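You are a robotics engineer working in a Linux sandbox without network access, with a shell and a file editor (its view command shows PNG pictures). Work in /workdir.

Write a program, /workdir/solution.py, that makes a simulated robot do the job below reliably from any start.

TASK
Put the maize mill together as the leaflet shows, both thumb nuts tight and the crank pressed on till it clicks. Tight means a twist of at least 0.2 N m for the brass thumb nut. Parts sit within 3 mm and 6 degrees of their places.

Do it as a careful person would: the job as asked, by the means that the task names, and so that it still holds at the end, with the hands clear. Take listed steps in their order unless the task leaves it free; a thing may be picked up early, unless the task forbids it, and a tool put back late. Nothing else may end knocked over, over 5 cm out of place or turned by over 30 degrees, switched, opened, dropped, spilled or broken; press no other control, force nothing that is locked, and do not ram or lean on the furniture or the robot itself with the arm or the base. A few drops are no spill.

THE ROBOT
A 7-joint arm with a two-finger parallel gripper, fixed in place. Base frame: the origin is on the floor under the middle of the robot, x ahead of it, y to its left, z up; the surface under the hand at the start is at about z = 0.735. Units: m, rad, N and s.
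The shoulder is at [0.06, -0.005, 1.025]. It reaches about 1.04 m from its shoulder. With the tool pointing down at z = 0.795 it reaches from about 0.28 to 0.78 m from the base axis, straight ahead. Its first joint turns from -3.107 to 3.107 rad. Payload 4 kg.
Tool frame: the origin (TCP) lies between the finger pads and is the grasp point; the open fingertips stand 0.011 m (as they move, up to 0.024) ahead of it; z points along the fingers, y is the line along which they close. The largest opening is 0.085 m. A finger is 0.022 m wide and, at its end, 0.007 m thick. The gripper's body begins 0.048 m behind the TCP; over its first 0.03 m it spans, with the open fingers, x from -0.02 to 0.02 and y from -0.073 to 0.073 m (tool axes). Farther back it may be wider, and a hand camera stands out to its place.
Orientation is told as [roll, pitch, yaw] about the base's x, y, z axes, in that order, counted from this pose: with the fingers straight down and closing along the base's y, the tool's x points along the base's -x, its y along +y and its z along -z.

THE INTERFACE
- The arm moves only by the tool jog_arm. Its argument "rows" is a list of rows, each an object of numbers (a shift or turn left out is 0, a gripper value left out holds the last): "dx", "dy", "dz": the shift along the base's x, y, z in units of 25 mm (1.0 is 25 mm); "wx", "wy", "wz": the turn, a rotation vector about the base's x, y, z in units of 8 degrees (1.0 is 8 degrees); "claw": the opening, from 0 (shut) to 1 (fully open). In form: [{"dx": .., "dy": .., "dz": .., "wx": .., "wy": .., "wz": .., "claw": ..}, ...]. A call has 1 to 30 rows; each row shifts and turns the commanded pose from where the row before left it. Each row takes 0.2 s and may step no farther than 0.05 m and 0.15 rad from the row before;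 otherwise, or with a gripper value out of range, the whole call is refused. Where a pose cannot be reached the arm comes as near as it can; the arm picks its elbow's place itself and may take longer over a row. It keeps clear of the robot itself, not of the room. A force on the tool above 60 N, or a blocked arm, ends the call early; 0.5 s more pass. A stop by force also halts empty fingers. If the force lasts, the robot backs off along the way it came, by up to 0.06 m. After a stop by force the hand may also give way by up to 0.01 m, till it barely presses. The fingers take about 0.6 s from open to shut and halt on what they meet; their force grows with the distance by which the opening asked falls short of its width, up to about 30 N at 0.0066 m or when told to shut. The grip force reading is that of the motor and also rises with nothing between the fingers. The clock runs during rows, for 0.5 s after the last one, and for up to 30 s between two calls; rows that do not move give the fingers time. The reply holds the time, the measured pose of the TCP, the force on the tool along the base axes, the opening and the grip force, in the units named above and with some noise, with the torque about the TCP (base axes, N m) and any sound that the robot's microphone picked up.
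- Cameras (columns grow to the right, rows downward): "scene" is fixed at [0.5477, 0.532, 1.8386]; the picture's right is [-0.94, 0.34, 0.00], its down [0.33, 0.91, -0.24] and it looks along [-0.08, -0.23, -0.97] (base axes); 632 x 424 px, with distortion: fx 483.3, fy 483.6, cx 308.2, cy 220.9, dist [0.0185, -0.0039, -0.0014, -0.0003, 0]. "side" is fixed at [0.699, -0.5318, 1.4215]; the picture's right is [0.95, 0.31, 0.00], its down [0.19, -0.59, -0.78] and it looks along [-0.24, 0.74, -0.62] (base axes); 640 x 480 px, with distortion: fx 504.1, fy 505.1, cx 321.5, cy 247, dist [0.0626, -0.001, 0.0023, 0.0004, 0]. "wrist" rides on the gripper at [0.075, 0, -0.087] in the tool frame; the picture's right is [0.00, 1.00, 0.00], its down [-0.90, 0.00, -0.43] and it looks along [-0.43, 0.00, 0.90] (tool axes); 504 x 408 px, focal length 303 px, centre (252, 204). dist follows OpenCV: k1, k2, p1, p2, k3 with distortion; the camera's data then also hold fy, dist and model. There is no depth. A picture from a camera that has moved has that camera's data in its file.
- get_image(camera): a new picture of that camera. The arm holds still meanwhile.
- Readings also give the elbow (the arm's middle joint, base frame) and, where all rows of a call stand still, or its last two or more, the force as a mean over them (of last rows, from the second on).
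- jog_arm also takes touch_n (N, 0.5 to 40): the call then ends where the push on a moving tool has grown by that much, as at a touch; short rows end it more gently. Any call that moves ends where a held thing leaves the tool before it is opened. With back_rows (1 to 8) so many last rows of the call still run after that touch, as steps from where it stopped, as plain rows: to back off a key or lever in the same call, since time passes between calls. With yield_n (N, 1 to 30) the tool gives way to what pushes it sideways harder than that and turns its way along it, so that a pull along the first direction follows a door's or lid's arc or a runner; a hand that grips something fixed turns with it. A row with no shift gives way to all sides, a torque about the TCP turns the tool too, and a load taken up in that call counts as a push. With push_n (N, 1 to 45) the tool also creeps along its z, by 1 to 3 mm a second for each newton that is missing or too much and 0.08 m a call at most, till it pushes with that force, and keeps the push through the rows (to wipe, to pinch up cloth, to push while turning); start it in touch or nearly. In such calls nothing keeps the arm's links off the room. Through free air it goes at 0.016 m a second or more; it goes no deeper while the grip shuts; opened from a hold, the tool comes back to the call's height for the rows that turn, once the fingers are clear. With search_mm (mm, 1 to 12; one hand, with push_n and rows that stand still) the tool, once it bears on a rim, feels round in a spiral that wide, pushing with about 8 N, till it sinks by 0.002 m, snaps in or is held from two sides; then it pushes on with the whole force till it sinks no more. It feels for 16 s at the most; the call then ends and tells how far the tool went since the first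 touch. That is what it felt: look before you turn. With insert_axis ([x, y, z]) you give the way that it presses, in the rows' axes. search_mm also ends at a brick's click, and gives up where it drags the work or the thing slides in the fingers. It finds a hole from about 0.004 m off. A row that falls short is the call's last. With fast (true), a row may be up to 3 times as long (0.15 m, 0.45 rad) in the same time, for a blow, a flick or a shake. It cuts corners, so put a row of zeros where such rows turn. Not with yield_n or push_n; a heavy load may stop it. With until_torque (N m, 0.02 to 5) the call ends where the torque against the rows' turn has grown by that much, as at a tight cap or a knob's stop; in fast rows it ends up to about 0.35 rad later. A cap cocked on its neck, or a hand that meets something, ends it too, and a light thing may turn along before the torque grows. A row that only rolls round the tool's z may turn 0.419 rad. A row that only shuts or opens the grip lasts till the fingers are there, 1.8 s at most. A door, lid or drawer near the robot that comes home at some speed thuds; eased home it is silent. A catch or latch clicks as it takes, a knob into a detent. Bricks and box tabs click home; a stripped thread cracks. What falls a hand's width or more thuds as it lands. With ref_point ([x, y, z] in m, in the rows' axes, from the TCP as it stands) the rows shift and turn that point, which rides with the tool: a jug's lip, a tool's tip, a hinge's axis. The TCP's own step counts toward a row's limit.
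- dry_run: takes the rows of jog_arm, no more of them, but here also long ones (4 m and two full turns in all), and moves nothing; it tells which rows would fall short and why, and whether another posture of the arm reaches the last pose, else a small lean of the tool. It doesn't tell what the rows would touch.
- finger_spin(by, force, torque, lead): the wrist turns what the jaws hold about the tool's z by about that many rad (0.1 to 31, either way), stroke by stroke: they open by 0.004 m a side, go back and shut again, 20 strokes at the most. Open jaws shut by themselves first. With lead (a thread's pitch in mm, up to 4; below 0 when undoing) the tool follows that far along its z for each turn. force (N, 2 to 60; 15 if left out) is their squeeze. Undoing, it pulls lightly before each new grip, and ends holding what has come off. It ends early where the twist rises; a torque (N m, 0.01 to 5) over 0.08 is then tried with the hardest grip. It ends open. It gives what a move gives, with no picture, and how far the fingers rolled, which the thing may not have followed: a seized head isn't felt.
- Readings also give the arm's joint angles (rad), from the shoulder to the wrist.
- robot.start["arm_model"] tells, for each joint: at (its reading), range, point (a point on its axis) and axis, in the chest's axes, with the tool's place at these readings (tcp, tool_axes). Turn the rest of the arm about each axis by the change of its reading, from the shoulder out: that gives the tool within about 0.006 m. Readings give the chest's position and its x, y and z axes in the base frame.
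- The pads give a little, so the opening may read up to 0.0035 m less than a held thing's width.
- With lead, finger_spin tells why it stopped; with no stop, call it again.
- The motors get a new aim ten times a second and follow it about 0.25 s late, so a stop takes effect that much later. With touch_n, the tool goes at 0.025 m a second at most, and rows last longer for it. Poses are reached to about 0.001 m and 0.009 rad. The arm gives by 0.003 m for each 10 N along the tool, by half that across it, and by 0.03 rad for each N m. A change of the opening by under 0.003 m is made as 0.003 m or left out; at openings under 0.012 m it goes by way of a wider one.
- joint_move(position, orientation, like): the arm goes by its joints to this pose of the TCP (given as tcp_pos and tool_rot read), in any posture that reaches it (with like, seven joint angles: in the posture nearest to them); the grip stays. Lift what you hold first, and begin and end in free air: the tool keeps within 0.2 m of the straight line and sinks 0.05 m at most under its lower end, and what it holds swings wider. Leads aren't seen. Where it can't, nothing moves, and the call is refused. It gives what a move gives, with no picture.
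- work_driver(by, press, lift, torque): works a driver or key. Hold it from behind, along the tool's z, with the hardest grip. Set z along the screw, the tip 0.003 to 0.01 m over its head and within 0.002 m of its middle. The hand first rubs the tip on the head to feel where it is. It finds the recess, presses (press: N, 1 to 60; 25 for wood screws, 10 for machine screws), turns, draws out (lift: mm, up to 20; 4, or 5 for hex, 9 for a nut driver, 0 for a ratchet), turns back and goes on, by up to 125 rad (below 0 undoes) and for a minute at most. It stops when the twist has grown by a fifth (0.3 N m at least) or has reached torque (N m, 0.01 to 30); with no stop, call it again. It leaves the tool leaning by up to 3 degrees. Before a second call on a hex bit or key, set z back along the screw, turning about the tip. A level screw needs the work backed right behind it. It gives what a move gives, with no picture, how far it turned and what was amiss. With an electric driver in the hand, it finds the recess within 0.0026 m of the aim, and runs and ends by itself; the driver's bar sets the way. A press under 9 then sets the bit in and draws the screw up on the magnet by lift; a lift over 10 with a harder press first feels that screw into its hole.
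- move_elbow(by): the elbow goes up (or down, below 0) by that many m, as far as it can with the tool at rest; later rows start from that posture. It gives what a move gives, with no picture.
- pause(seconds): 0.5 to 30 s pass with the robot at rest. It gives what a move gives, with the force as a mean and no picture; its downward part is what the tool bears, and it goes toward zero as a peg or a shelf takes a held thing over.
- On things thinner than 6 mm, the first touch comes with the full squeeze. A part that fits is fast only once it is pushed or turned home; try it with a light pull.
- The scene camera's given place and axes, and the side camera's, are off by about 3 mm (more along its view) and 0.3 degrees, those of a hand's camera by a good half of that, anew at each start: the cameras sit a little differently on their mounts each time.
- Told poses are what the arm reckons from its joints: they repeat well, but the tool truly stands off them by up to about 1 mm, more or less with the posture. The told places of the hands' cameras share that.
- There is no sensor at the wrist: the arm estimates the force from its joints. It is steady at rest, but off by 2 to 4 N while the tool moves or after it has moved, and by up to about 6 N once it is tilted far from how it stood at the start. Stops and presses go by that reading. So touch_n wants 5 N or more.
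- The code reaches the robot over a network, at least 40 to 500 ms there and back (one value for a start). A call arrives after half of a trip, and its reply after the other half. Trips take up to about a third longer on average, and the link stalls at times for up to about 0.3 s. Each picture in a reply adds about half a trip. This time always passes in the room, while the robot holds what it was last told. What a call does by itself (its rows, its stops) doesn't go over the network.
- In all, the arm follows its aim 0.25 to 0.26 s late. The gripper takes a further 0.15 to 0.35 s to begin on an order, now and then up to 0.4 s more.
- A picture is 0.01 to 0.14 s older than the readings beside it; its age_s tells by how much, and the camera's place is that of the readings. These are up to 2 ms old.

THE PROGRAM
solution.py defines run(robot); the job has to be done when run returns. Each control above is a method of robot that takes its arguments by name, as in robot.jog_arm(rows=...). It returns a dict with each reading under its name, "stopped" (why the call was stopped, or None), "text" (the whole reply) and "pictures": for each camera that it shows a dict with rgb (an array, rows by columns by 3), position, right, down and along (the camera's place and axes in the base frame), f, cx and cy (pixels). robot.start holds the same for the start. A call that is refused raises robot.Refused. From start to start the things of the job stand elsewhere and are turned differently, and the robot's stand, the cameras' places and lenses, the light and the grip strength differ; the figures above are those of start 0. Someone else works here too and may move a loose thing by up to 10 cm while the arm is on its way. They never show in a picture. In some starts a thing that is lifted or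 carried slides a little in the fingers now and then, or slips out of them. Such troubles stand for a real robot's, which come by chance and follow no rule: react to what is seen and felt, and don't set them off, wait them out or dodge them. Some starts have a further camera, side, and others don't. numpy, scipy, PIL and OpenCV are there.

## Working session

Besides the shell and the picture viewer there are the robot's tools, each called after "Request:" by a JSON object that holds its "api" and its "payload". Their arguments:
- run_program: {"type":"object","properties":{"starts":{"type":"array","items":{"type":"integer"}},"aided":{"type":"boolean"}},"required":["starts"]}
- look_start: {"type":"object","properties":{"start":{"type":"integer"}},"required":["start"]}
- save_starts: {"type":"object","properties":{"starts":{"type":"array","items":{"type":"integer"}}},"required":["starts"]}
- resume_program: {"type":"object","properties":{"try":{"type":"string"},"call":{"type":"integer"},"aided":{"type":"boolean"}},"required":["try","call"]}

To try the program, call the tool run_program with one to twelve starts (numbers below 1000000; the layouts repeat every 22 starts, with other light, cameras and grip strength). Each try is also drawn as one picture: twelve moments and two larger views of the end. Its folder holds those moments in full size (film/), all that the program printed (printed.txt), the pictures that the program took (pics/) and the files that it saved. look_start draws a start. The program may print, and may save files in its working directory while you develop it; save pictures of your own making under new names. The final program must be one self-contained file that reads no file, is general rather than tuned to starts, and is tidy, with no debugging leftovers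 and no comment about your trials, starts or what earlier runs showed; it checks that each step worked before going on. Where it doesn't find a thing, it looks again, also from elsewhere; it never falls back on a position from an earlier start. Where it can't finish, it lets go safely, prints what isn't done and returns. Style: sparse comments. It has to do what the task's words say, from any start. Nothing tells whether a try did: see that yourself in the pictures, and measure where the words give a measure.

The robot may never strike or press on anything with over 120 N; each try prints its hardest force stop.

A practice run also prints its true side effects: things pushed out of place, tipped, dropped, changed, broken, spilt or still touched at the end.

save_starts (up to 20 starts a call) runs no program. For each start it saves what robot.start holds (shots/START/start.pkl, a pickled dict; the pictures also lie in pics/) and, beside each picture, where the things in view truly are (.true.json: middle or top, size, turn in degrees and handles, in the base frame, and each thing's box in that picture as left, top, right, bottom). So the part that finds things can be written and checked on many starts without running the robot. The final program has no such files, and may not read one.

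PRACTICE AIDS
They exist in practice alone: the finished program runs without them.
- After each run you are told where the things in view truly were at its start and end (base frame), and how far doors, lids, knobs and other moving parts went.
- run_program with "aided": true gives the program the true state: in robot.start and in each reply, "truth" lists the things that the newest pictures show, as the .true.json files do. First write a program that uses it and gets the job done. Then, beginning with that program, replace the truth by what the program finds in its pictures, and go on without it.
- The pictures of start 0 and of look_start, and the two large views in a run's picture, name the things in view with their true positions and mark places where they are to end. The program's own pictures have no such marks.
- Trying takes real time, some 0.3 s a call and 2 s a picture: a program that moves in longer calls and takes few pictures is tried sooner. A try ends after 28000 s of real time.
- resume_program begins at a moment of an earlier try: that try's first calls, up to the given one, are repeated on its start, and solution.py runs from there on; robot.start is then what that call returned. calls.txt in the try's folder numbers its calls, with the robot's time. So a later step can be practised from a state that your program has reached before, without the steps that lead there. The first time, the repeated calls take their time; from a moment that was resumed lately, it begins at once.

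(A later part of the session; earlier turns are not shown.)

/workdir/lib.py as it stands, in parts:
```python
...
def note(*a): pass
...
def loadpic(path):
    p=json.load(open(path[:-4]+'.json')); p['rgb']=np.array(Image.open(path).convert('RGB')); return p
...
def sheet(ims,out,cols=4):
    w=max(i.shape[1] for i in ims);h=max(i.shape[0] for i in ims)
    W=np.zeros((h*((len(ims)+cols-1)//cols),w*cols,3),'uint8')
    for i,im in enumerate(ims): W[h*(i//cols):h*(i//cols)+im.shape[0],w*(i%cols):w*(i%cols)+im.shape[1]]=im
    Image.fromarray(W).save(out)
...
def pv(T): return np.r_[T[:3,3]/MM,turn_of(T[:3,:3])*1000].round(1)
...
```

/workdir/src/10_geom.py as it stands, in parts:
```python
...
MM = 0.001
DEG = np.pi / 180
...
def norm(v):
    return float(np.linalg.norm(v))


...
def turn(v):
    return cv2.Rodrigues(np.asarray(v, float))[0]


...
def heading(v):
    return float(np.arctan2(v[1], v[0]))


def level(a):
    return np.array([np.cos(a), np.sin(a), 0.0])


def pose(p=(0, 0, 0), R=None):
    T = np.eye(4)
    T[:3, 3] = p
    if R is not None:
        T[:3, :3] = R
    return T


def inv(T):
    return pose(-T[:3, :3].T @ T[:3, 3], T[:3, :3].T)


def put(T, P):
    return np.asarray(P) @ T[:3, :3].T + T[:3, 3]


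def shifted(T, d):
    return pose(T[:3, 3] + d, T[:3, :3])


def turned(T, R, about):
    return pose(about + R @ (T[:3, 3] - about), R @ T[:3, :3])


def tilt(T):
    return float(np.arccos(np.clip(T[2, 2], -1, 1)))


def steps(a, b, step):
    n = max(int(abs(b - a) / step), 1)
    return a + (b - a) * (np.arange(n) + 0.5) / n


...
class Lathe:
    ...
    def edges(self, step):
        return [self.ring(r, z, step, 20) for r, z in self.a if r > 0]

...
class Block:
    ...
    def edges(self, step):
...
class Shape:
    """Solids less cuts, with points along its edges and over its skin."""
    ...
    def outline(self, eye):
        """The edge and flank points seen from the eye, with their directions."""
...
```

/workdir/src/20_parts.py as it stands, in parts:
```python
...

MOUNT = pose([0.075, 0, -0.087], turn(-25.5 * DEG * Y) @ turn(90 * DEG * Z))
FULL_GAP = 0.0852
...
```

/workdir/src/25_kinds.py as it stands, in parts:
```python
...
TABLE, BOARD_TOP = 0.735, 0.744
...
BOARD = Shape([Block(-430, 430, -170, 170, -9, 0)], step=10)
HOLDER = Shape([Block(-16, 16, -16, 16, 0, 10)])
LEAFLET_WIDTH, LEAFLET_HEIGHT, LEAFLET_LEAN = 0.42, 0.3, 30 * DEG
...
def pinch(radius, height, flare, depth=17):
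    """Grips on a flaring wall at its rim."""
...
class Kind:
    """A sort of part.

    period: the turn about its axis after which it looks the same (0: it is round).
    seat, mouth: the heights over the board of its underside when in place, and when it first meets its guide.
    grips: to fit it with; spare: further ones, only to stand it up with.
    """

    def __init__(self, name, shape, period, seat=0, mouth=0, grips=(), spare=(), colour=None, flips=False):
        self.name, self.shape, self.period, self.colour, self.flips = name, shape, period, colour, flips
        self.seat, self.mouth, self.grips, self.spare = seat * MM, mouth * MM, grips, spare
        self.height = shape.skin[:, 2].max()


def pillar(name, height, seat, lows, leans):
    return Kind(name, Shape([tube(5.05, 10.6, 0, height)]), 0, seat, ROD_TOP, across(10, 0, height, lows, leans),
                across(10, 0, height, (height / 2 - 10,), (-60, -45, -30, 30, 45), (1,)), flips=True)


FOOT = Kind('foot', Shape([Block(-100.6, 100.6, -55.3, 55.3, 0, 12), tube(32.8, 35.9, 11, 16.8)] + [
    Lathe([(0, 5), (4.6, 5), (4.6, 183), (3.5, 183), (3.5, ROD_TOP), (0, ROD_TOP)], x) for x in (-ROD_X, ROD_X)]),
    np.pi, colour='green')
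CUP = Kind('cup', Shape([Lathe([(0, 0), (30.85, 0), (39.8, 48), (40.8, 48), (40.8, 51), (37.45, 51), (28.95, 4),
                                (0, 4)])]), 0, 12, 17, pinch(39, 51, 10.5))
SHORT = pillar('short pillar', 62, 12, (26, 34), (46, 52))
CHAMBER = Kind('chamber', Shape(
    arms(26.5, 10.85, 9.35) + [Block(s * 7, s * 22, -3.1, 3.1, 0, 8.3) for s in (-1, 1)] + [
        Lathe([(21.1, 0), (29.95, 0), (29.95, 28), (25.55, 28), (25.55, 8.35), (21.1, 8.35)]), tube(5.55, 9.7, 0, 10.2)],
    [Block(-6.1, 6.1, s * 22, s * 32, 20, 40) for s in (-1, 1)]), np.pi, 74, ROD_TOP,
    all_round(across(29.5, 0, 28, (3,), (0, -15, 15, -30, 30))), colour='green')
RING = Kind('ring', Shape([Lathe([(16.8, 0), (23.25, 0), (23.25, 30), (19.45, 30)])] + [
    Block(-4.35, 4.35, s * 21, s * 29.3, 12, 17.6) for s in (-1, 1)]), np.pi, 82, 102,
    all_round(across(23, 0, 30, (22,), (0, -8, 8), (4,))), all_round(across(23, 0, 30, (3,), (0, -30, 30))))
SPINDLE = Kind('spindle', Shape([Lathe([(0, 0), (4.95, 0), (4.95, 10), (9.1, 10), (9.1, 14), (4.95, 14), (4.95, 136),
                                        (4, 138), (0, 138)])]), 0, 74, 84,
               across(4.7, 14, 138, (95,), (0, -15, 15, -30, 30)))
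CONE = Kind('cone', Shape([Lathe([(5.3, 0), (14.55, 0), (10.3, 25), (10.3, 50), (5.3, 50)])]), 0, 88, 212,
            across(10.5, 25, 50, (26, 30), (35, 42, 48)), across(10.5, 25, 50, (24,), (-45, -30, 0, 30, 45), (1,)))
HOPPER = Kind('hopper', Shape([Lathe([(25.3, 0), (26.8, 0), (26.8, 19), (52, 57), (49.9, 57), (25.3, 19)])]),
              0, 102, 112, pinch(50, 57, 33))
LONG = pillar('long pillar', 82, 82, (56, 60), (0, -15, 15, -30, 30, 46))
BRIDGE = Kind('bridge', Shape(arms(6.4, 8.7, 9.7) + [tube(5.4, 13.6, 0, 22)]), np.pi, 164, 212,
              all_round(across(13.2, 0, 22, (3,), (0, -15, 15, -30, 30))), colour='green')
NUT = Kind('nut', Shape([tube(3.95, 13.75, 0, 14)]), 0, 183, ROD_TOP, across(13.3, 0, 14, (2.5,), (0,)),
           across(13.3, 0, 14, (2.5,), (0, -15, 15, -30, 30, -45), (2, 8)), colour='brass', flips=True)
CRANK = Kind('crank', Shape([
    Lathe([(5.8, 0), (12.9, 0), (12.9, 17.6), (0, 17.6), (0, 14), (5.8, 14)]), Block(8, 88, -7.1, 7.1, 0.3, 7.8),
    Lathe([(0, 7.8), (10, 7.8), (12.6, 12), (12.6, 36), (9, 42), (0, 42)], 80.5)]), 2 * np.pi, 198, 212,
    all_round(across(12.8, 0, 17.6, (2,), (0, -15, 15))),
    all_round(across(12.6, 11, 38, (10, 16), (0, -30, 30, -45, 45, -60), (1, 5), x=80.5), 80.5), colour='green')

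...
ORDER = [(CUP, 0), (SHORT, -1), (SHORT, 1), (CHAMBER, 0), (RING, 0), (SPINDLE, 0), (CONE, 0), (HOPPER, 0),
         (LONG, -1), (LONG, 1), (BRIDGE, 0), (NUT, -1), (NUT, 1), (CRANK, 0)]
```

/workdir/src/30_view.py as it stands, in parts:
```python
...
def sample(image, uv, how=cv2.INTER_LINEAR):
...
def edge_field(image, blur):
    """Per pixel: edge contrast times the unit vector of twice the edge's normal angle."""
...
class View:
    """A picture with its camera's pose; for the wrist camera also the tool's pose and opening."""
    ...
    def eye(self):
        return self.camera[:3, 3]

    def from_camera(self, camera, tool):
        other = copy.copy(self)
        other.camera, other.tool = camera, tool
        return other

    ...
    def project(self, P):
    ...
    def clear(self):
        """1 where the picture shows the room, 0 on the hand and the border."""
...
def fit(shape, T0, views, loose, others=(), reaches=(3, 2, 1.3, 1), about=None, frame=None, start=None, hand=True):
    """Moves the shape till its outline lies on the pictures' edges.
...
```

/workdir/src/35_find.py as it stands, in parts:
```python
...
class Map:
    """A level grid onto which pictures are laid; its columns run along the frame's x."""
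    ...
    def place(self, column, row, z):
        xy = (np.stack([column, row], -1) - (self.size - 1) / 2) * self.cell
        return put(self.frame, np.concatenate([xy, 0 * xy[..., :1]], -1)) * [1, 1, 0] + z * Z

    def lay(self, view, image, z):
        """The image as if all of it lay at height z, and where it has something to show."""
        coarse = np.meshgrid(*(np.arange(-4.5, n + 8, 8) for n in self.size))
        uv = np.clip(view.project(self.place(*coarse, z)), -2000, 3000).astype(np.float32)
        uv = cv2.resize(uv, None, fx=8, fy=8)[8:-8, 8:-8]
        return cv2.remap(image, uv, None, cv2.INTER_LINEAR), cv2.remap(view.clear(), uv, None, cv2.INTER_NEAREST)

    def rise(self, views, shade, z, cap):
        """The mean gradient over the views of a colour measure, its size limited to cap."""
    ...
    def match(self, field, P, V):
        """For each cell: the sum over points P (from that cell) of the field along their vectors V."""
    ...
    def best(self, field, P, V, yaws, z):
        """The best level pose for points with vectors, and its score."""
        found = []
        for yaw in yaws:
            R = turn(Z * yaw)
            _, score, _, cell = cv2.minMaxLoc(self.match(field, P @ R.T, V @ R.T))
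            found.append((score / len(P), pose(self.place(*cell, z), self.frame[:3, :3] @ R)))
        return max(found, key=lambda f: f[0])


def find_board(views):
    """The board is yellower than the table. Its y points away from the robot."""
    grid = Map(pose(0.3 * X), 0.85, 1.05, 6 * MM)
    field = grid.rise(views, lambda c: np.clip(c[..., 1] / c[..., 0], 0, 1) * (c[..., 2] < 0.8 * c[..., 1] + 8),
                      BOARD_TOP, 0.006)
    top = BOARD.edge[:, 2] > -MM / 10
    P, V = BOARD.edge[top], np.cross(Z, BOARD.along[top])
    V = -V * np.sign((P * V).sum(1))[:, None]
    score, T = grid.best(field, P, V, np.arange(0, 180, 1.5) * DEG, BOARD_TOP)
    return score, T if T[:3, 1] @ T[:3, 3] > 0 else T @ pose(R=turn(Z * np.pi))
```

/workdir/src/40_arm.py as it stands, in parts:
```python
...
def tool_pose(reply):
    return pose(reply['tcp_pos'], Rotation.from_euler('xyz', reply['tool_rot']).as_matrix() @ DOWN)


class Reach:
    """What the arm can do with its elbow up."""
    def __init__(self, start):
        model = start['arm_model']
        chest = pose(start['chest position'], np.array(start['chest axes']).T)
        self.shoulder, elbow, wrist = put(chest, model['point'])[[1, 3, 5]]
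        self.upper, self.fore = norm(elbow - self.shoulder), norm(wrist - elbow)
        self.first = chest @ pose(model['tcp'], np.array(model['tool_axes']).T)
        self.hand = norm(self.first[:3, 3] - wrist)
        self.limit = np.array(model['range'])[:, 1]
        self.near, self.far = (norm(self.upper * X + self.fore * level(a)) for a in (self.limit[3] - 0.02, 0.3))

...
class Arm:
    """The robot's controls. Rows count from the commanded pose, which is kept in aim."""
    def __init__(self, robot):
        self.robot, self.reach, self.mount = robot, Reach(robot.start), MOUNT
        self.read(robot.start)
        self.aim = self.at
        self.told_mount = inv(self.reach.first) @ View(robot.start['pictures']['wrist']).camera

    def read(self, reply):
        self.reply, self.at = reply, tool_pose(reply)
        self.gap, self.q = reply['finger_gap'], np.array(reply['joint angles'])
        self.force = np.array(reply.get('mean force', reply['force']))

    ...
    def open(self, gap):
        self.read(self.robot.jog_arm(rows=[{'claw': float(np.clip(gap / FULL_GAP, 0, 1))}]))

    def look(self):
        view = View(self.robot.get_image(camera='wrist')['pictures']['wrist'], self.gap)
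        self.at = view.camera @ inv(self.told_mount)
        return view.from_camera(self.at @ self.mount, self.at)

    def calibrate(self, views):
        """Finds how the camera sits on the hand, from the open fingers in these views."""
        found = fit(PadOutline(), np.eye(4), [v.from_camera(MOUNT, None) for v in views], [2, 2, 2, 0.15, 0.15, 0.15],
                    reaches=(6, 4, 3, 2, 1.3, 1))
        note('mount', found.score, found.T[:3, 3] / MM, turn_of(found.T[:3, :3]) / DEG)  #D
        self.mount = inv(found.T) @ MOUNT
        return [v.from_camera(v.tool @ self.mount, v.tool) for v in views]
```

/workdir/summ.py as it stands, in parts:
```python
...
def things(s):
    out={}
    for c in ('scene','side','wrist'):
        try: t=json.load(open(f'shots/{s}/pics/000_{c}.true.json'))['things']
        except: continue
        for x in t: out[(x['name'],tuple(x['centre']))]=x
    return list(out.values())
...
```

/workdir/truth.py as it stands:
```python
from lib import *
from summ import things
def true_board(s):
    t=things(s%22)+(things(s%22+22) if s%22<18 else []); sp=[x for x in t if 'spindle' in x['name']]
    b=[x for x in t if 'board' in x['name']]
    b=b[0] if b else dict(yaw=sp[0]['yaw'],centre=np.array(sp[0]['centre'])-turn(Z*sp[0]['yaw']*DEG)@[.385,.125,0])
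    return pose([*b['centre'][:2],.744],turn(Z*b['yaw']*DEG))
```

```bash
cd /workdir && python - <<'E'
s=open('src/40_arm.py').read()
s=s.replace('''        self.told_mount = inv(self.reach.first) @ View(robot.start['pictures']['wrist']).camera
''','')
s=s.replace('''        self.robot, self.reach, self.mount = robot, Reach(robot.start), MOUNT
''','''        self.robot, self.reach, self.mount = robot, Reach(robot.start), MOUNT
        self.offset = np.zeros(3)  # between the readings and the places told with the pictures
''')
s=s.replace('''self.reply, self.at = reply, tool_pose(reply)''','''self.reply, self.at = reply, shifted(tool_pose(reply), self.offset)''')
s=s.replace('''        self.at = view.camera @ inv(self.told_mount)
''','''        self.at = view.camera @ inv(MOUNT)
        self.offset += 0.6 * (self.at[:3, 3] - self.reply['tcp_pos'] - self.offset)
''')
s=s.replace('''        self.first = chest @ pose(model['tcp'], np.array(model['tool_axes']).T)
        self.hand = norm(self.first[:3, 3] - wrist)
''','''        self.hand = norm(put(chest, model['tcp']) - wrist)
''')
open('src/40_arm.py','w').write(s)
s=open('src/20_parts.py').read()
s=s.replace("pose([0.075, 0, -0.087],","pose([0.075, 0, -0.0874],")
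open('src/20_parts.py','w').write(s)
E
cat >> lib.py <<'E'
def runviews(run,upto=None,calibrate=True):
    fs=sorted(glob.glob(f'/workdir/runs/{run}/pics/*_wrist.png'))[1:upto]
    vs=[View(loadpic(f),FULL_GAP) for f in fs]
    vs=[v.from_camera(v.camera,v.camera@inv(MOUNT)) for v in vs]
    if calibrate:
        a=Arm.__new__(Arm); vs=a.calibrate(vs)
    return vs
def runscene(run): return View(loadpic(f'/workdir/runs/{run}/pics/000_scene.png'))
E
python - <<'E'
from lib import *
vs=runviews('005_start2',calibrate=False)
sheet([v.rgb for v in vs[:10]]+[(vs[0].rgb*vs[0].clear()[...,None]).astype('uint8')],'v/a.png',4)
E
```

```text
(no output)
```

View /workdir/v/a.png

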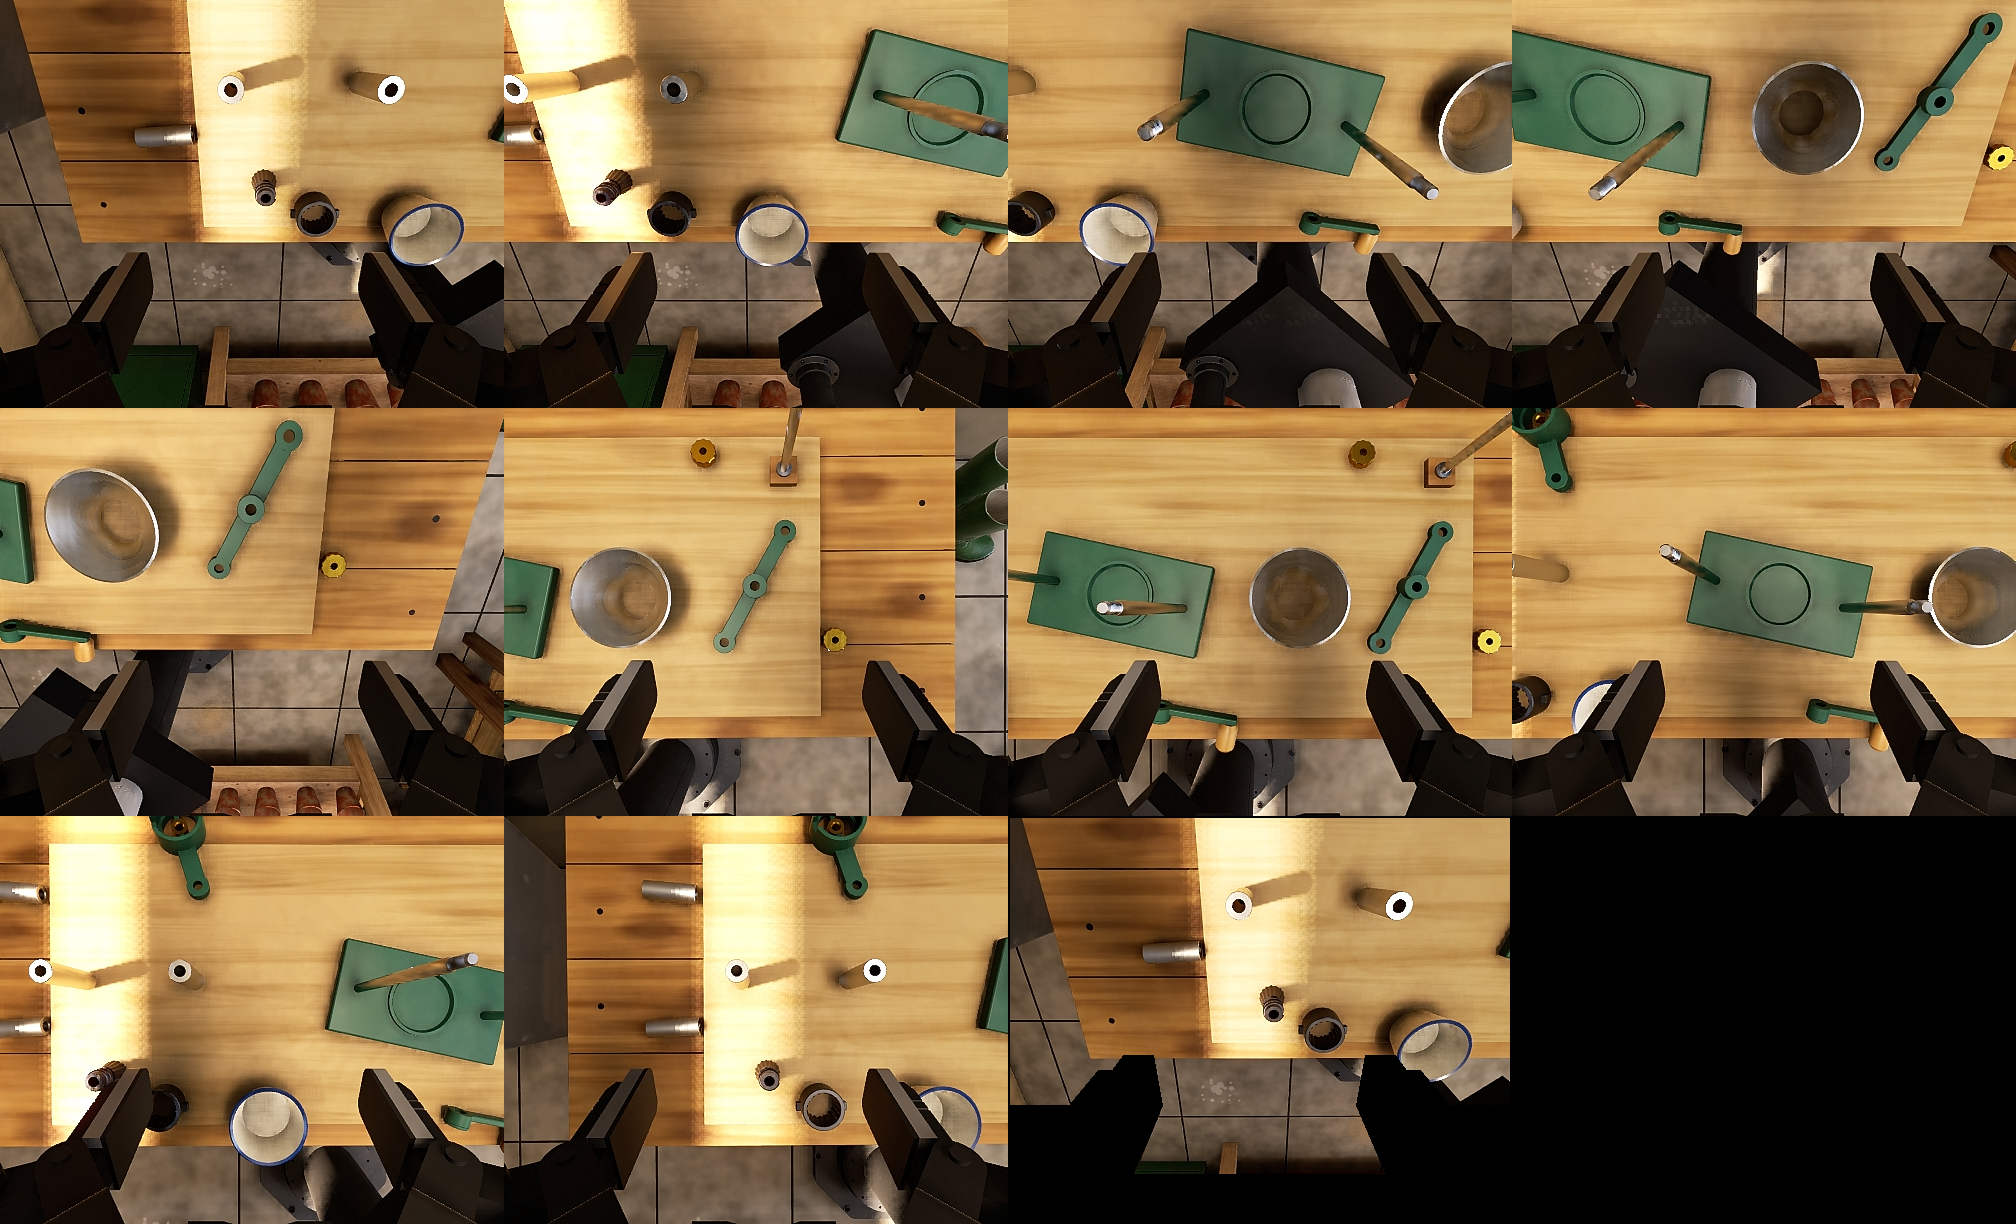

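```bash
cd /workdir && cat >> src/35_find.py <<'E'


def greenness(rgb):
    c = cv2.GaussianBlur(rgb.astype(np.float32), (0, 0), 0.6) + 4
    return np.clip((c[..., 1] / c[..., 0] - 1) / 0.12, 0, 1) * np.clip((c[..., 1] / c[..., 2] - 0.98) / 0.06, 0, 1)


def resting(shape, R):
    """The pose in which the shape, turned by R, rests with its middle over the origin."""
    return pose(-(R @ shape.middle) * [1, 1, 0] - Z * (shape.skin @ R[2]).min(), R)


class Search:
    """Looks for shapes over a stretch of the table, by how well all views agree on their edges."""
    LAYER = 3 * MM

    def __init__(self, views, frame, half_x, half_y, green):
        self.grid, self.views, self.layers = Map(frame, half_x, half_y, (3 if green else 1.6) * MM), views, {}
        self.fields = []
        for view in views:
            field = edge_field(100 * greenness(view.rgb)[..., None], 1) if green else view.field
            size = np.linalg.norm(field, axis=2, keepdims=True)
            pixels = self.grid.cell * view.f[0] / (view.eye[2] - BOARD_TOP)
            field = cv2.GaussianBlur(field * size / (size ** 2 + 0.05 ** 2), (0, 0), 0.6 * pixels)
            c, s = level(-2 * heading(frame[:3, :3].T @ view.camera[:3, 0]))[:2]
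            self.fields.append(field @ np.array([[c, -s], [-s, -c]], np.float32))

    def layer(self, k):
        if k not in self.layers:
            laid = [self.grid.lay(v, f, TABLE + k * self.LAYER) for v, f in zip(self.views, self.fields)]
            self.layers[k] = (sum(f * shown[..., None] for f, shown in laid)
                              / (sum(shown for _, shown in laid) + 0.7)[..., None]).astype(np.float16)
        return self.layers[k].astype(np.float32)

    def peaks(self, shape, rest, yaws, floors, count):
        """The likeliest poses; floors gives each height that it may rest at with the cells where it may."""
        P, D = shape.outline(put(inv(rest), Z))
        P, D = put(rest, P), D @ rest[:3, :3].T
        flat = np.abs(D[:, 2]) < 0.75
        P, angle = P[flat], np.arctan2(D[flat, 0], -D[flat, 1])
        k = np.round(P[:, 2] / self.LAYER).astype(int)
        main = [n for n in np.argsort(-np.bincount(k))[:3] if (k == n).mean() > 0.1]
        scores, poses = [], []
        for yaw, (floor, allowed) in itertools.product(yaws, floors):
            R, V = turn(Z * yaw), np.c_[np.cos(2 * (angle + yaw)), np.sin(2 * (angle + yaw))]
            base = round((floor - TABLE) / self.LAYER)
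            scores.append(allowed * sum(self.grid.match(self.layer(base + n), P[k == n] @ R.T, V[k == n]) for n in main))
            poses.append((floor, pose(R=self.grid.frame[:3, :3] @ R) @ rest))
        which, score = np.argmax(scores, axis=0), np.max(scores, axis=0)
        found = []
        for _ in range(count):
            _, top, _, cell = cv2.minMaxLoc(score)
            if top <= 0:
                break
            floor, T = poses[which[cell[::-1]]]
            found.append((top / np.isin(k, main).sum(), shifted(T, self.grid.place(*cell, floor))))
            cv2.circle(score, cell, int(max(0.4 * shape.radius, 0.012) / self.grid.cell), 0, -1)
        return found
E
cat >> truth.py <<'E'
NAMES={'mill foot':FOOT,'enamel meal cup':CUP,'mill chamber':CHAMBER,'grinding ring':RING,'mill spindle':SPINDLE,'grinding cone':CONE,'mill hopper':HOPPER,'mill bridge':BRIDGE,'short mill pillar':SHORT,'long mill pillar':LONG,'mill crank':CRANK,'brass thumb nut':NUT}
def true_parts(s):
    out={}
    for x in things(s%22)+(things(s%22+22) if s%22<18 else []):
        if x['name'] in NAMES: out[x['name'],tuple(np.round(x['centre'],2))]=x
    res=[]
    for x in out.values():
        if not any(k is NAMES[x['name']] and norm(c-x['centre'])<.005 for k,c,_ in res): res.append((NAMES[x['name']],np.array(x['centre']),x))
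    return res
E
cat > t_find.py <<'E'
from truth import *
for run in sys.argv[1:]:
    s=int(run.split('start')[1]); vs=runviews(run); t=time.time()
    sc,B=find_board(vs+[runscene(run)]); f=fit(BOARD,B,vs,[10,10,2,.1,.1,2],reaches=(8,5,3,2,1.3,1)); B=f.T
    print('==',s,'board',round(sc,2),round(f.score,2),pv(inv(true_board(s))@B))
    S={g:Search(vs,B,.56,.27,g) for g in (0,1)}
    tp=true_parts(s)
    for kind in (FOOT,CHAMBER,BRIDGE,CRANK,CUP,HOPPER,RING,CONE,SHORT,LONG,NUT):
        se=S[kind.colour=='green']; t=time.time()
        c=[]
        for R in ([np.eye(3)] if kind is not CRANK else [np.eye(3),turn(X*np.pi/2),turn(-X*np.pi/2)]):
            c+=se.peaks(kind.shape,resting(kind.shape,R),np.arange(0,kind.period,.15 if kind is not RING else .5) if kind.period else [0],[(BOARD_TOP,1),(TABLE,1)] if kind.colour!='green' else [(BOARD_TOP,1)],4)
        t1=time.time()-t; out=[]
        for sc,T in c:
            f=fit(kind.shape,T,vs,[4,4,3,4,4,8],reaches=(4,3,2,1.3,1))
            d=min([norm(put(f.T,kind.shape.middle)-cc) for k,cc,_ in tp if k is kind] or [9])
            out.append(f"{'*' if d<.006 else ''}{sc:.2f}/{f.score:.2f}")
        print(f'  {kind.name:13s}',' '.join(out),f'   {t1:.1f}s {time.time()-t-t1:.1f}s')
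E
python t_find.py 005_start0 005_start2 005_start6
```

```text
== 0 board 1.5 0.71 [ 0.5  0.3 -1.3 -0.4  0.4  7.4]Traceback (most recent call last):
  File "/workdir/t_find.py", line 6, in <module>
    S={g:Search(vs,B,.56,.27,g) for g in (0,1)}
         ~~~~~~^^^^^^^^^^^^^^^^
  File "/workdir/src/35_find.py", line 88, in __init__
    field = edge_field(100 * greenness(view.rgb)[..., None], 1) if green else view.field
            ~~~~~~~~~~^^^^^^^^^^^^^^^^^^^^^^^^^^^^^^^^^^^^^^^^^
  File "/workdir/src/30_view.py", line 18, in edge_field
    xx, yy, xy = ((a * b).mean(2) for a, b in ((gx, gx), (gy, gy), (gx, gy)))
    ^^^^^^^^^^
  File "/workdir/src/30_view.py", line 18, in <genexpr>
    xx, yy, xy = ((a * b).mean(2) for a, b in ((gx, gx), (gy, gy), (gx, gy)))
                  ~~~~~~~~~~~~^^^
    rcount = _count_reduce_items(arr, axis, keepdims=keepdims, where=where)
    items *= arr.shape[mu.normalize_axis_index(ax, arr.ndim)]
                       ~~~~~~~~~~~~~~~~~~~~~~~^^^^^^^^^^^^^^
numpy.exceptions.AxisError: axis 2 is out of bounds for array of dimension 2
```

```bash
cd /workdir && sed -i 's/edge_field(100 \* greenness(view.rgb)\[..., None\], 1)/edge_field(np.dstack([100 * greenness(view.rgb)] * 2), 1)/' src/35_find.py && python t_find.py 005_start0 005_start2 005_start6
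```

```text
== 0 board 1.5 0.71 [ 0.5  0.3 -1.3 -0.4  0.4  7.4]
  foot          *0.28/0.73 0.15/0.27 0.14/0.22 0.10/0.16    0.3s 0.6s
  chamber       *0.18/0.73 0.08/0.12 0.08/0.21 0.08/0.31    0.4s 0.5s
  bridge        *0.32/0.77 0.19/0.39 0.18/0.31 0.15/0.28    0.4s 0.3s
  crank         0.35/0.36 0.33/0.40 0.28/0.45 0.21/0.24 *0.32/0.65 0.29/0.41 0.26/0.46 0.25/0.41 *0.31/0.47 0.28/0.40 0.28/0.45 0.25/0.28    2.1s 0.6s
  cup           *0.52/0.76 0.20/0.33 0.18/0.23 0.17/0.36    0.2s 0.2s
  hopper        *0.49/0.55 0.21/0.24 0.20/0.27 0.18/0.20    0.2s 0.2s
  ring          *0.49/0.67 0.29/0.44 0.22/0.39 *0.22/0.69    0.6s 0.2s
  cone          *0.38/0.74 0.23/0.56 0.22/0.30 0.20/0.28    0.1s 0.1s
  short pillar  *0.45/0.81 *0.39/0.73 0.34/0.55 0.16/0.40    0.1s 0.1s
  long pillar   *0.45/0.75 *0.42/0.71 0.32/0.52 0.26/0.52    0.1s 0.1s
  nut           *0.37/0.73 *0.35/0.72 0.35/0.54 0.34/0.52    0.1s 0.1s
== 2 board 1.31 0.72 [-0.6 -1.2 -0.4 -1.   0.4  0.2]
  foot          *0.19/0.77 0.11/0.26 0.10/0.16 0.10/0.28    0.3s 0.7s
  chamber       0.13/0.33 *0.12/0.83 0.08/0.15 0.08/0.16    0.4s 0.6s
  bridge        *0.41/0.87 0.20/0.34 0.18/0.46 0.15/0.37    0.4s 0.3s
  crank         0.40/0.50 0.33/0.49 0.31/0.49 0.27/0.39 *0.33/0.57 0.29/0.42 0.25/0.36 0.25/0.43 *0.31/0.53 0.31/0.45 0.29/0.51 0.25/0.32    2.1s 0.8s
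  cup           *0.53/0.84 0.18/0.27 0.17/0.27 0.17/0.33    0.2s 0.3s
  hopper        *0.52/0.71 0.19/0.25 0.18/0.29 0.17/0.32    0.2s 0.3s
  ring          *0.49/0.74 *0.21/0.80 0.18/0.46 0.17/0.25    0.6s 0.2s
  cone          *0.36/0.79 0.22/0.43 0.19/0.29 0.19/0.36    0.1s 0.1s
  short pillar  0.30/0.67 0.15/0.26 0.14/0.31 0.13/0.21    0.1s 0.1s
  long pillar   *0.41/0.82 *0.33/0.78 0.16/0.41 0.15/0.27    0.1s 0.1s
  nut           *0.38/0.77 0.32/0.53 0.32/0.64 0.31/0.52    0.1s 0.1s
== 6 board 1.44 0.71 [ 0.7 -0.4 -1.2 -0.3 -0.3 -0.7]
  foot          *0.20/0.71 0.12/0.23 0.11/0.22 0.09/0.12    0.3s 0.7s
  chamber       *0.14/0.69 0.08/0.14 0.08/0.11 0.08/0.12    0.4s 0.6s
  bridge        *0.25/0.79 0.17/0.24 0.14/0.38 0.11/0.21    0.4s 0.3s
  crank         0.29/0.42 0.27/0.51 0.25/0.38 0.18/0.24 *0.32/0.65 0.27/0.40 0.26/0.29 0.25/0.29 *0.31/0.39 0.29/0.36 0.28/0.39 0.25/0.32    2.0s 0.7s
  cup           *0.52/0.73 0.23/0.30 0.15/0.23 0.14/0.38    0.2s 0.2s
  hopper        *0.36/0.46 0.24/0.25 0.23/0.27 0.13/0.19    0.2s 0.2s
  ring          *0.47/0.62 *0.21/0.62 0.18/0.41 0.16/0.26    0.6s 0.2s
  cone          *0.35/0.74 0.27/0.53 0.22/0.53 0.21/0.39    0.1s 0.1s
  short pillar  *0.43/0.71 *0.37/0.65 0.31/0.54 0.19/0.46    0.1s 0.1s
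  long pillar   *0.43/0.73 *0.40/0.72 0.23/0.48 0.16/0.26    0.1s 0.1s
  nut           *0.33/0.72 0.30/0.46 0.28/0.45 0.27/0.60    0.1s 0.1s
```

```bash
cd /workdir && python - <<'E'
s=open('src/35_find.py').read()
s=s.replace('''    score, T = grid.best(field, P, V, np.arange(0, 180, 1.5) * DEG, BOARD_TOP)
    return score, T if T[:3, 1] @ T[:3, 3] > 0 else T @ pose(R=turn(Z * np.pi))
''','''    T = grid.best(field, P, V, np.arange(0, 180, 1.5) * DEG, BOARD_TOP)
    return T if T[:3, 1] @ T[:3, 3] > 0 else T @ pose(R=turn(Z * np.pi))


def find_leaflet(views, board):
    """By its white lower edge behind the board; the pose's z runs up the sheet."""
    grid = Map(board @ pose(0.26 * Y), 0.75, 0.14, 3 * MM)
    field = grid.rise(views, lambda c: np.clip(c[..., 2] / c[..., 0], 0, 1), TABLE, 0.025)
    P = np.linspace(-X, X, 100) * LEAFLET_WIDTH / 2
    return grid.best(field, P, Y + 0 * P, np.arange(-25, 25, 1.0) * DEG, TABLE) @ pose(R=turn(-LEAFLET_LEAN * X))
''')
s=s.replace('''        """The best level pose for points with vectors, and its score."""''','''        """The level pose at which points with vectors match the field best."""''')
s=s.replace('''            found.append((score / len(P), pose(self.place(*cell, z), self.frame[:3, :3] @ R)))
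        return max(found, key=lambda f: f[0])''','''            found.append((score, pose(self.place(*cell, z), self.frame[:3, :3] @ R)))
        return max(found, key=lambda f: f[0])[1]''')
s=s.replace('''    return np.clip((c[..., 1] / c[..., 0] - 1) / 0.12, 0, 1) * np.clip((c[..., 1] / c[..., 2] - 0.98) / 0.06, 0, 1)
''','''    return np.clip((c[..., 1] / c[..., 0] - 1) / 0.12, 0, 1) * np.clip((c[..., 1] / c[..., 2] - 0.98) / 0.06, 0, 1)


def colour_match(kind, T, views):
    """From 0 to 1: how much of the part has its kind's colour, against the wood round it."""
    skin, middle = kind.shape.skin, put(T, kind.shape.middle)
    P = put(T, skin[::len(skin) // 200 + 1])
    around = middle + np.array([level(a) for a in steps(0, 2 * np.pi, 0.2)]) * (kind.shape.radius + 15 * MM)
    shares = []
    for view in views:
        own, wood = (sample(view.rgb, uv[sample(view.clear(), uv) > 0.9]) + 6.0
                     for uv in (view.project(P), view.project(around)))
        wood = wood[(wood[:, 0] > wood[:, 1]) & (wood[:, 1] > 1.1 * wood[:, 2])]
        if len(own) > len(P) / 2 and len(wood) > 5:
            r, g, b = (own / np.median(wood, axis=0)).T
            shares.append(np.mean({'green': own[:, 1] > 1.05 * own[:, 0], 'brass': b < 0.75 * g, 'dark': g < 0.5,
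                                   'pale': (b > 1.3 * r) & (own[:, 1] < 1.1 * own[:, 0])}[kind.colour]))
    return min(np.mean(shares) / kind.coloured, 1) if shares else 0.5
''')
s+='''

def polish(kind, T, views, others=()):
    """The best fit near a pose whose tilt is unsure."""
    centre = put(T, kind.shape.middle)
    starts = [T] + [turned(T, turn(12 * DEG * level(a)), centre) for a in steps(0, 2 * np.pi, 1.5)]
    fits = [fit(kind.shape, U, views, [5, 5, 5, 12, 12, 10], others, (5, 3, 2, 1.3)) for U in starts]
    return fit(kind.shape, max(fits, key=lambda f: f.score).T, views, [3, 3, 3, 8, 8, 8], others, (2, 1.3, 1))


def overlap(kind, T, other, U):
    if norm(put(T, kind.shape.middle) - put(U, other.shape.middle)) > kind.shape.radius + other.shape.radius:
        return False
    gaps = cKDTree(put(U, other.shape.skin)).query(put(T, kind.shape.skin))[0]
    return (gaps < 3 * MM).mean() > 0.06


def find_parts(views, wanted, board, frame, half_x, half_y, known=()):
    """Finds parts of the wanted kinds, apart from the known ones, in a stretch of the table.

    Gives (kind, pose, merit) for each one found.
    """
    searches = {green: Search(views, frame, half_x, half_y, green) for green in {k.colour == 'green' for k in wanted}}
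    pool = []

    def propose(kind, tilts):
        search = searches[kind.colour == 'green']
        cells = search.grid.place(*np.meshgrid(*(np.arange(n) for n in search.grid.size)), BOARD_TOP)
        beyond = (np.abs(put(inv(board), cells))[..., :2] - BOARD.skin.max(0)[:2]).max(2)
        floors = [(BOARD_TOP, beyond < 0.02), (TABLE, beyond > -0.01)]
        for angle in tilts:
            period = 2 * np.pi if angle and not (kind.flips and angle == 90) else np.pi if angle else kind.period
            yaws = np.arange(0, period, min(0.009 / kind.shape.radius, 0.5)) if period else [0]
            rest = resting(kind.shape, turn(angle * DEG * X))
            for agreement, T in search.peaks(kind.shape, rest, yaws, floors, wanted.count(kind) + 3):
                if any(overlap(kind, T, k, U) for k, U in known):
                    continue
                found = fit(kind.shape, T, views, [4, 4, 3, 5, 5, 8], reaches=(4, 3, 2, 1.3, 1))
                colour = colour_match(kind, found.T, views)
                if (angle or found.score < 0.7) and found.score > 0.3 and colour > 0.5:
                    found = max(found, polish(kind, found.T, views), key=lambda f: f.score)
                    colour = colour_match(kind, found.T, views)
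                pool.append((kind, found.T, found.score + 0.3 * (colour - 1) + 0.2 * (agreement - 0.3)))
                note('     cand', kind.name, angle, agreement, found.score, colour, put(found.T, kind.shape.middle) / MM, tilt(found.T) / DEG)  #D

    def choose(least):
        chosen = []
        for kind, T, merit in sorted(pool, key=lambda c: -c[2]):
            if (merit > least and sum(k is kind for k, _, _ in chosen) < wanted.count(kind)
                    and not any(overlap(kind, T, k, U) or overlap(k, U, kind, T) for k, U, *_ in [*chosen, *known])):
                chosen.append((kind, T, merit))
        return chosen

    kinds = list(dict.fromkeys(wanted))
    for kind in kinds:
        propose(kind, [0])
    sure = [k for k, _, _ in choose(0.66)]
    for kind in kinds:
        if sure.count(kind) < wanted.count(kind) or kind is CRANK:
            propose(kind, kind.tilts)
    return choose(0.36)
'''
open('src/35_find.py','w').write(s)
s=open('src/25_kinds.py').read()
s=s.replace('''    grips: to fit it with; spare: further ones, only to stand it up with.
''','''    grips: to fit it with; spare: further ones, only to stand it up with.
    looks: its colour, and how much of it shows that colour; tilts: how else it may rest.
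''')
s=s.replace('''    def __init__(self, name, shape, period, seat=0, mouth=0, grips=(), spare=(), colour=None, flips=False):
        self.name, self.shape, self.period, self.colour, self.flips = name, shape, period, colour, flips
''','''    def __init__(self, name, shape, period, seat=0, mouth=0, grips=(), spare=(), looks=None, tilts=(), flips=False):
        self.name, self.shape, self.period, self.tilts, self.flips = name, shape, period, tilts, flips
        self.colour, self.coloured = looks
''')
s=s.replace("(1,)), flips=True)","(1,)),\n                looks=('pale', 0.1), tilts=(90,), flips=True)")
s=s.replace("    np.pi, colour='green')","    np.pi, looks=('green', 0.7))")
s=s.replace("pinch(39, 51, 10.5))","pinch(39, 51, 10.5), looks=('pale', 0.5), tilts=(15, 100))")
s=s.replace("-30, 30))), colour='green')\nRING","-30, 30))), looks=('green', 0.6), tilts=(12, -12))\nRING")
s=s.replace("(3,), (0, -30, 30))))","(3,), (0, -30, 30))),\n    looks=('dark', 0.5), tilts=(15, -15))")
s=s.replace("(0, -15, 15, -30, 30)))\nCONE","(0, -15, 15, -30, 30)), looks=('pale', 0.05), tilts=(92,))\nSTAND = Kind('spindle in its holder', Shape(SPINDLE.shape.solids + HOLDER.solids), np.pi / 2, looks=('dark', 0.1))\nCONE")
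s=s.replace("(-45, -30, 0, 30, 45), (1,)))","(-45, -30, 0, 30, 45), (1,)),\n            looks=('dark', 0.5), tilts=(95,))")
s=s.replace("pinch(50, 57, 33))","pinch(50, 57, 33), looks=('pale', 0.3), tilts=(10,))")
s=s.replace("-30, 30))), colour='green')\nNUT","-30, 30))), looks=('green', 0.6), tilts=(90, -90))\nNUT")
s=s.replace("colour='brass', flips=True)","looks=('brass', 0.4),\n           tilts=(25, 48), flips=True)")
s=s.replace("80.5), colour='green')","80.5),\n    looks=('green', 0.4), tilts=(90, -90))")
open('src/25_kinds.py','w').write(s)
E
cat > t_find.py <<'E'
from truth import *
import lib
verbose='-v' in sys.argv
if verbose: lib.note=lambda *a: print(*[f'{x:.2f}' if isinstance(x,float) else x.round() if isinstance(x,np.ndarray) else x for x in a])
for run in [a for a in sys.argv[1:] if a[0]!='-']:
    s=int(run.split('start')[1]); vs=runviews(run,11); t=time.time()
    B=find_board(vs+[runscene(run)]); f=fit(BOARD,B,vs,[10,10,2,.1,.1,2],reaches=(8,5,3,2,1.3,1)); B=f.T
    L=inv(B)@find_leaflet(vs+[runscene(run)],B)
    wanted=[FOOT]+[STAND if k is SPINDLE else k for k,_ in ORDER]
    got=find_parts(vs,wanted,B,B,.56,.27); tp=true_parts(s); out=[]
    for kind,T,m in got:
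        k2=SPINDLE if kind is STAND else kind
        d,x=min([(norm(put(T,kind.shape.middle)-cc),x) for k,cc,x in tp if k is k2] or [(9,dict(tilt=0))],key=lambda a:a[0])
        tl=tilt(T)/DEG; e=min(abs(tl-x['tilt']),abs(180-tl-x['tilt']) if kind.flips else 99)
        if d>.004 or e>4 or m<.62 or verbose: out.append(f"{kind.name} m{m:.2f} d{d/MM:.0f} t{tl:.0f}/{x['tilt']};")
    print('==',run,len(got),'missing',[k.name for k in set(wanted) if wanted.count(k)>sum(g[0] is k for g in got)],'leaflet',L[:2,3].round(2),round(heading(L[:,0])/DEG),f'{time.time()-t:.0f}s',*out,flush=True)
E
(python t_find.py 005_start{0,1,2,3,4,5} > o1.txt &  python t_find.py 005_start{6,7,8,9,10,11} > o2.txt; wait); cat o1.txt o2.txt
```

```text
== 005_start0 15 missing [] leaflet [0.23 0.25] 12 25s hopper m0.58 d1 t1/0;
== 005_start1 15 missing [] leaflet [0.12 0.25] 11 26s hopper m0.61 d2 t1/0;
== 005_start2 13 missing ['short pillar'] leaflet [-0.01  0.19] 0 22s crank m0.58 d1 t70/99;
== 005_start3 14 missing ['nut'] leaflet [0.15 0.26] -5 29s
== 005_start4 15 missing [] leaflet [-0.09  0.19] 0 27s
== 005_start5 15 missing [] leaflet [0.09 0.25] -3 20s
== 005_start6 15 missing [] leaflet [0.21 0.22] -1 29s nut m0.66 d1 t28/21; hopper m0.50 d1 t2/0;
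== 005_start7 15 missing [] leaflet [-0.06  0.19] 0 27s nut m0.76 d2 t4/0;
== 005_start8 15 missing [] leaflet [0.09 0.22] 9 27s
== 005_start9 14 missing ['short pillar'] leaflet [0.16 0.25] 3 27s hopper m0.61 d2 t1/0;
== 005_start10 15 missing [] leaflet [0.21 0.24] -6 28s nut m0.67 d3 t24/19; hopper m0.61 d2 t1/0;
== 005_start11 15 missing [] leaflet [0.17 0.23] 9 25s hopper m0.61 d1 t0/0;
```

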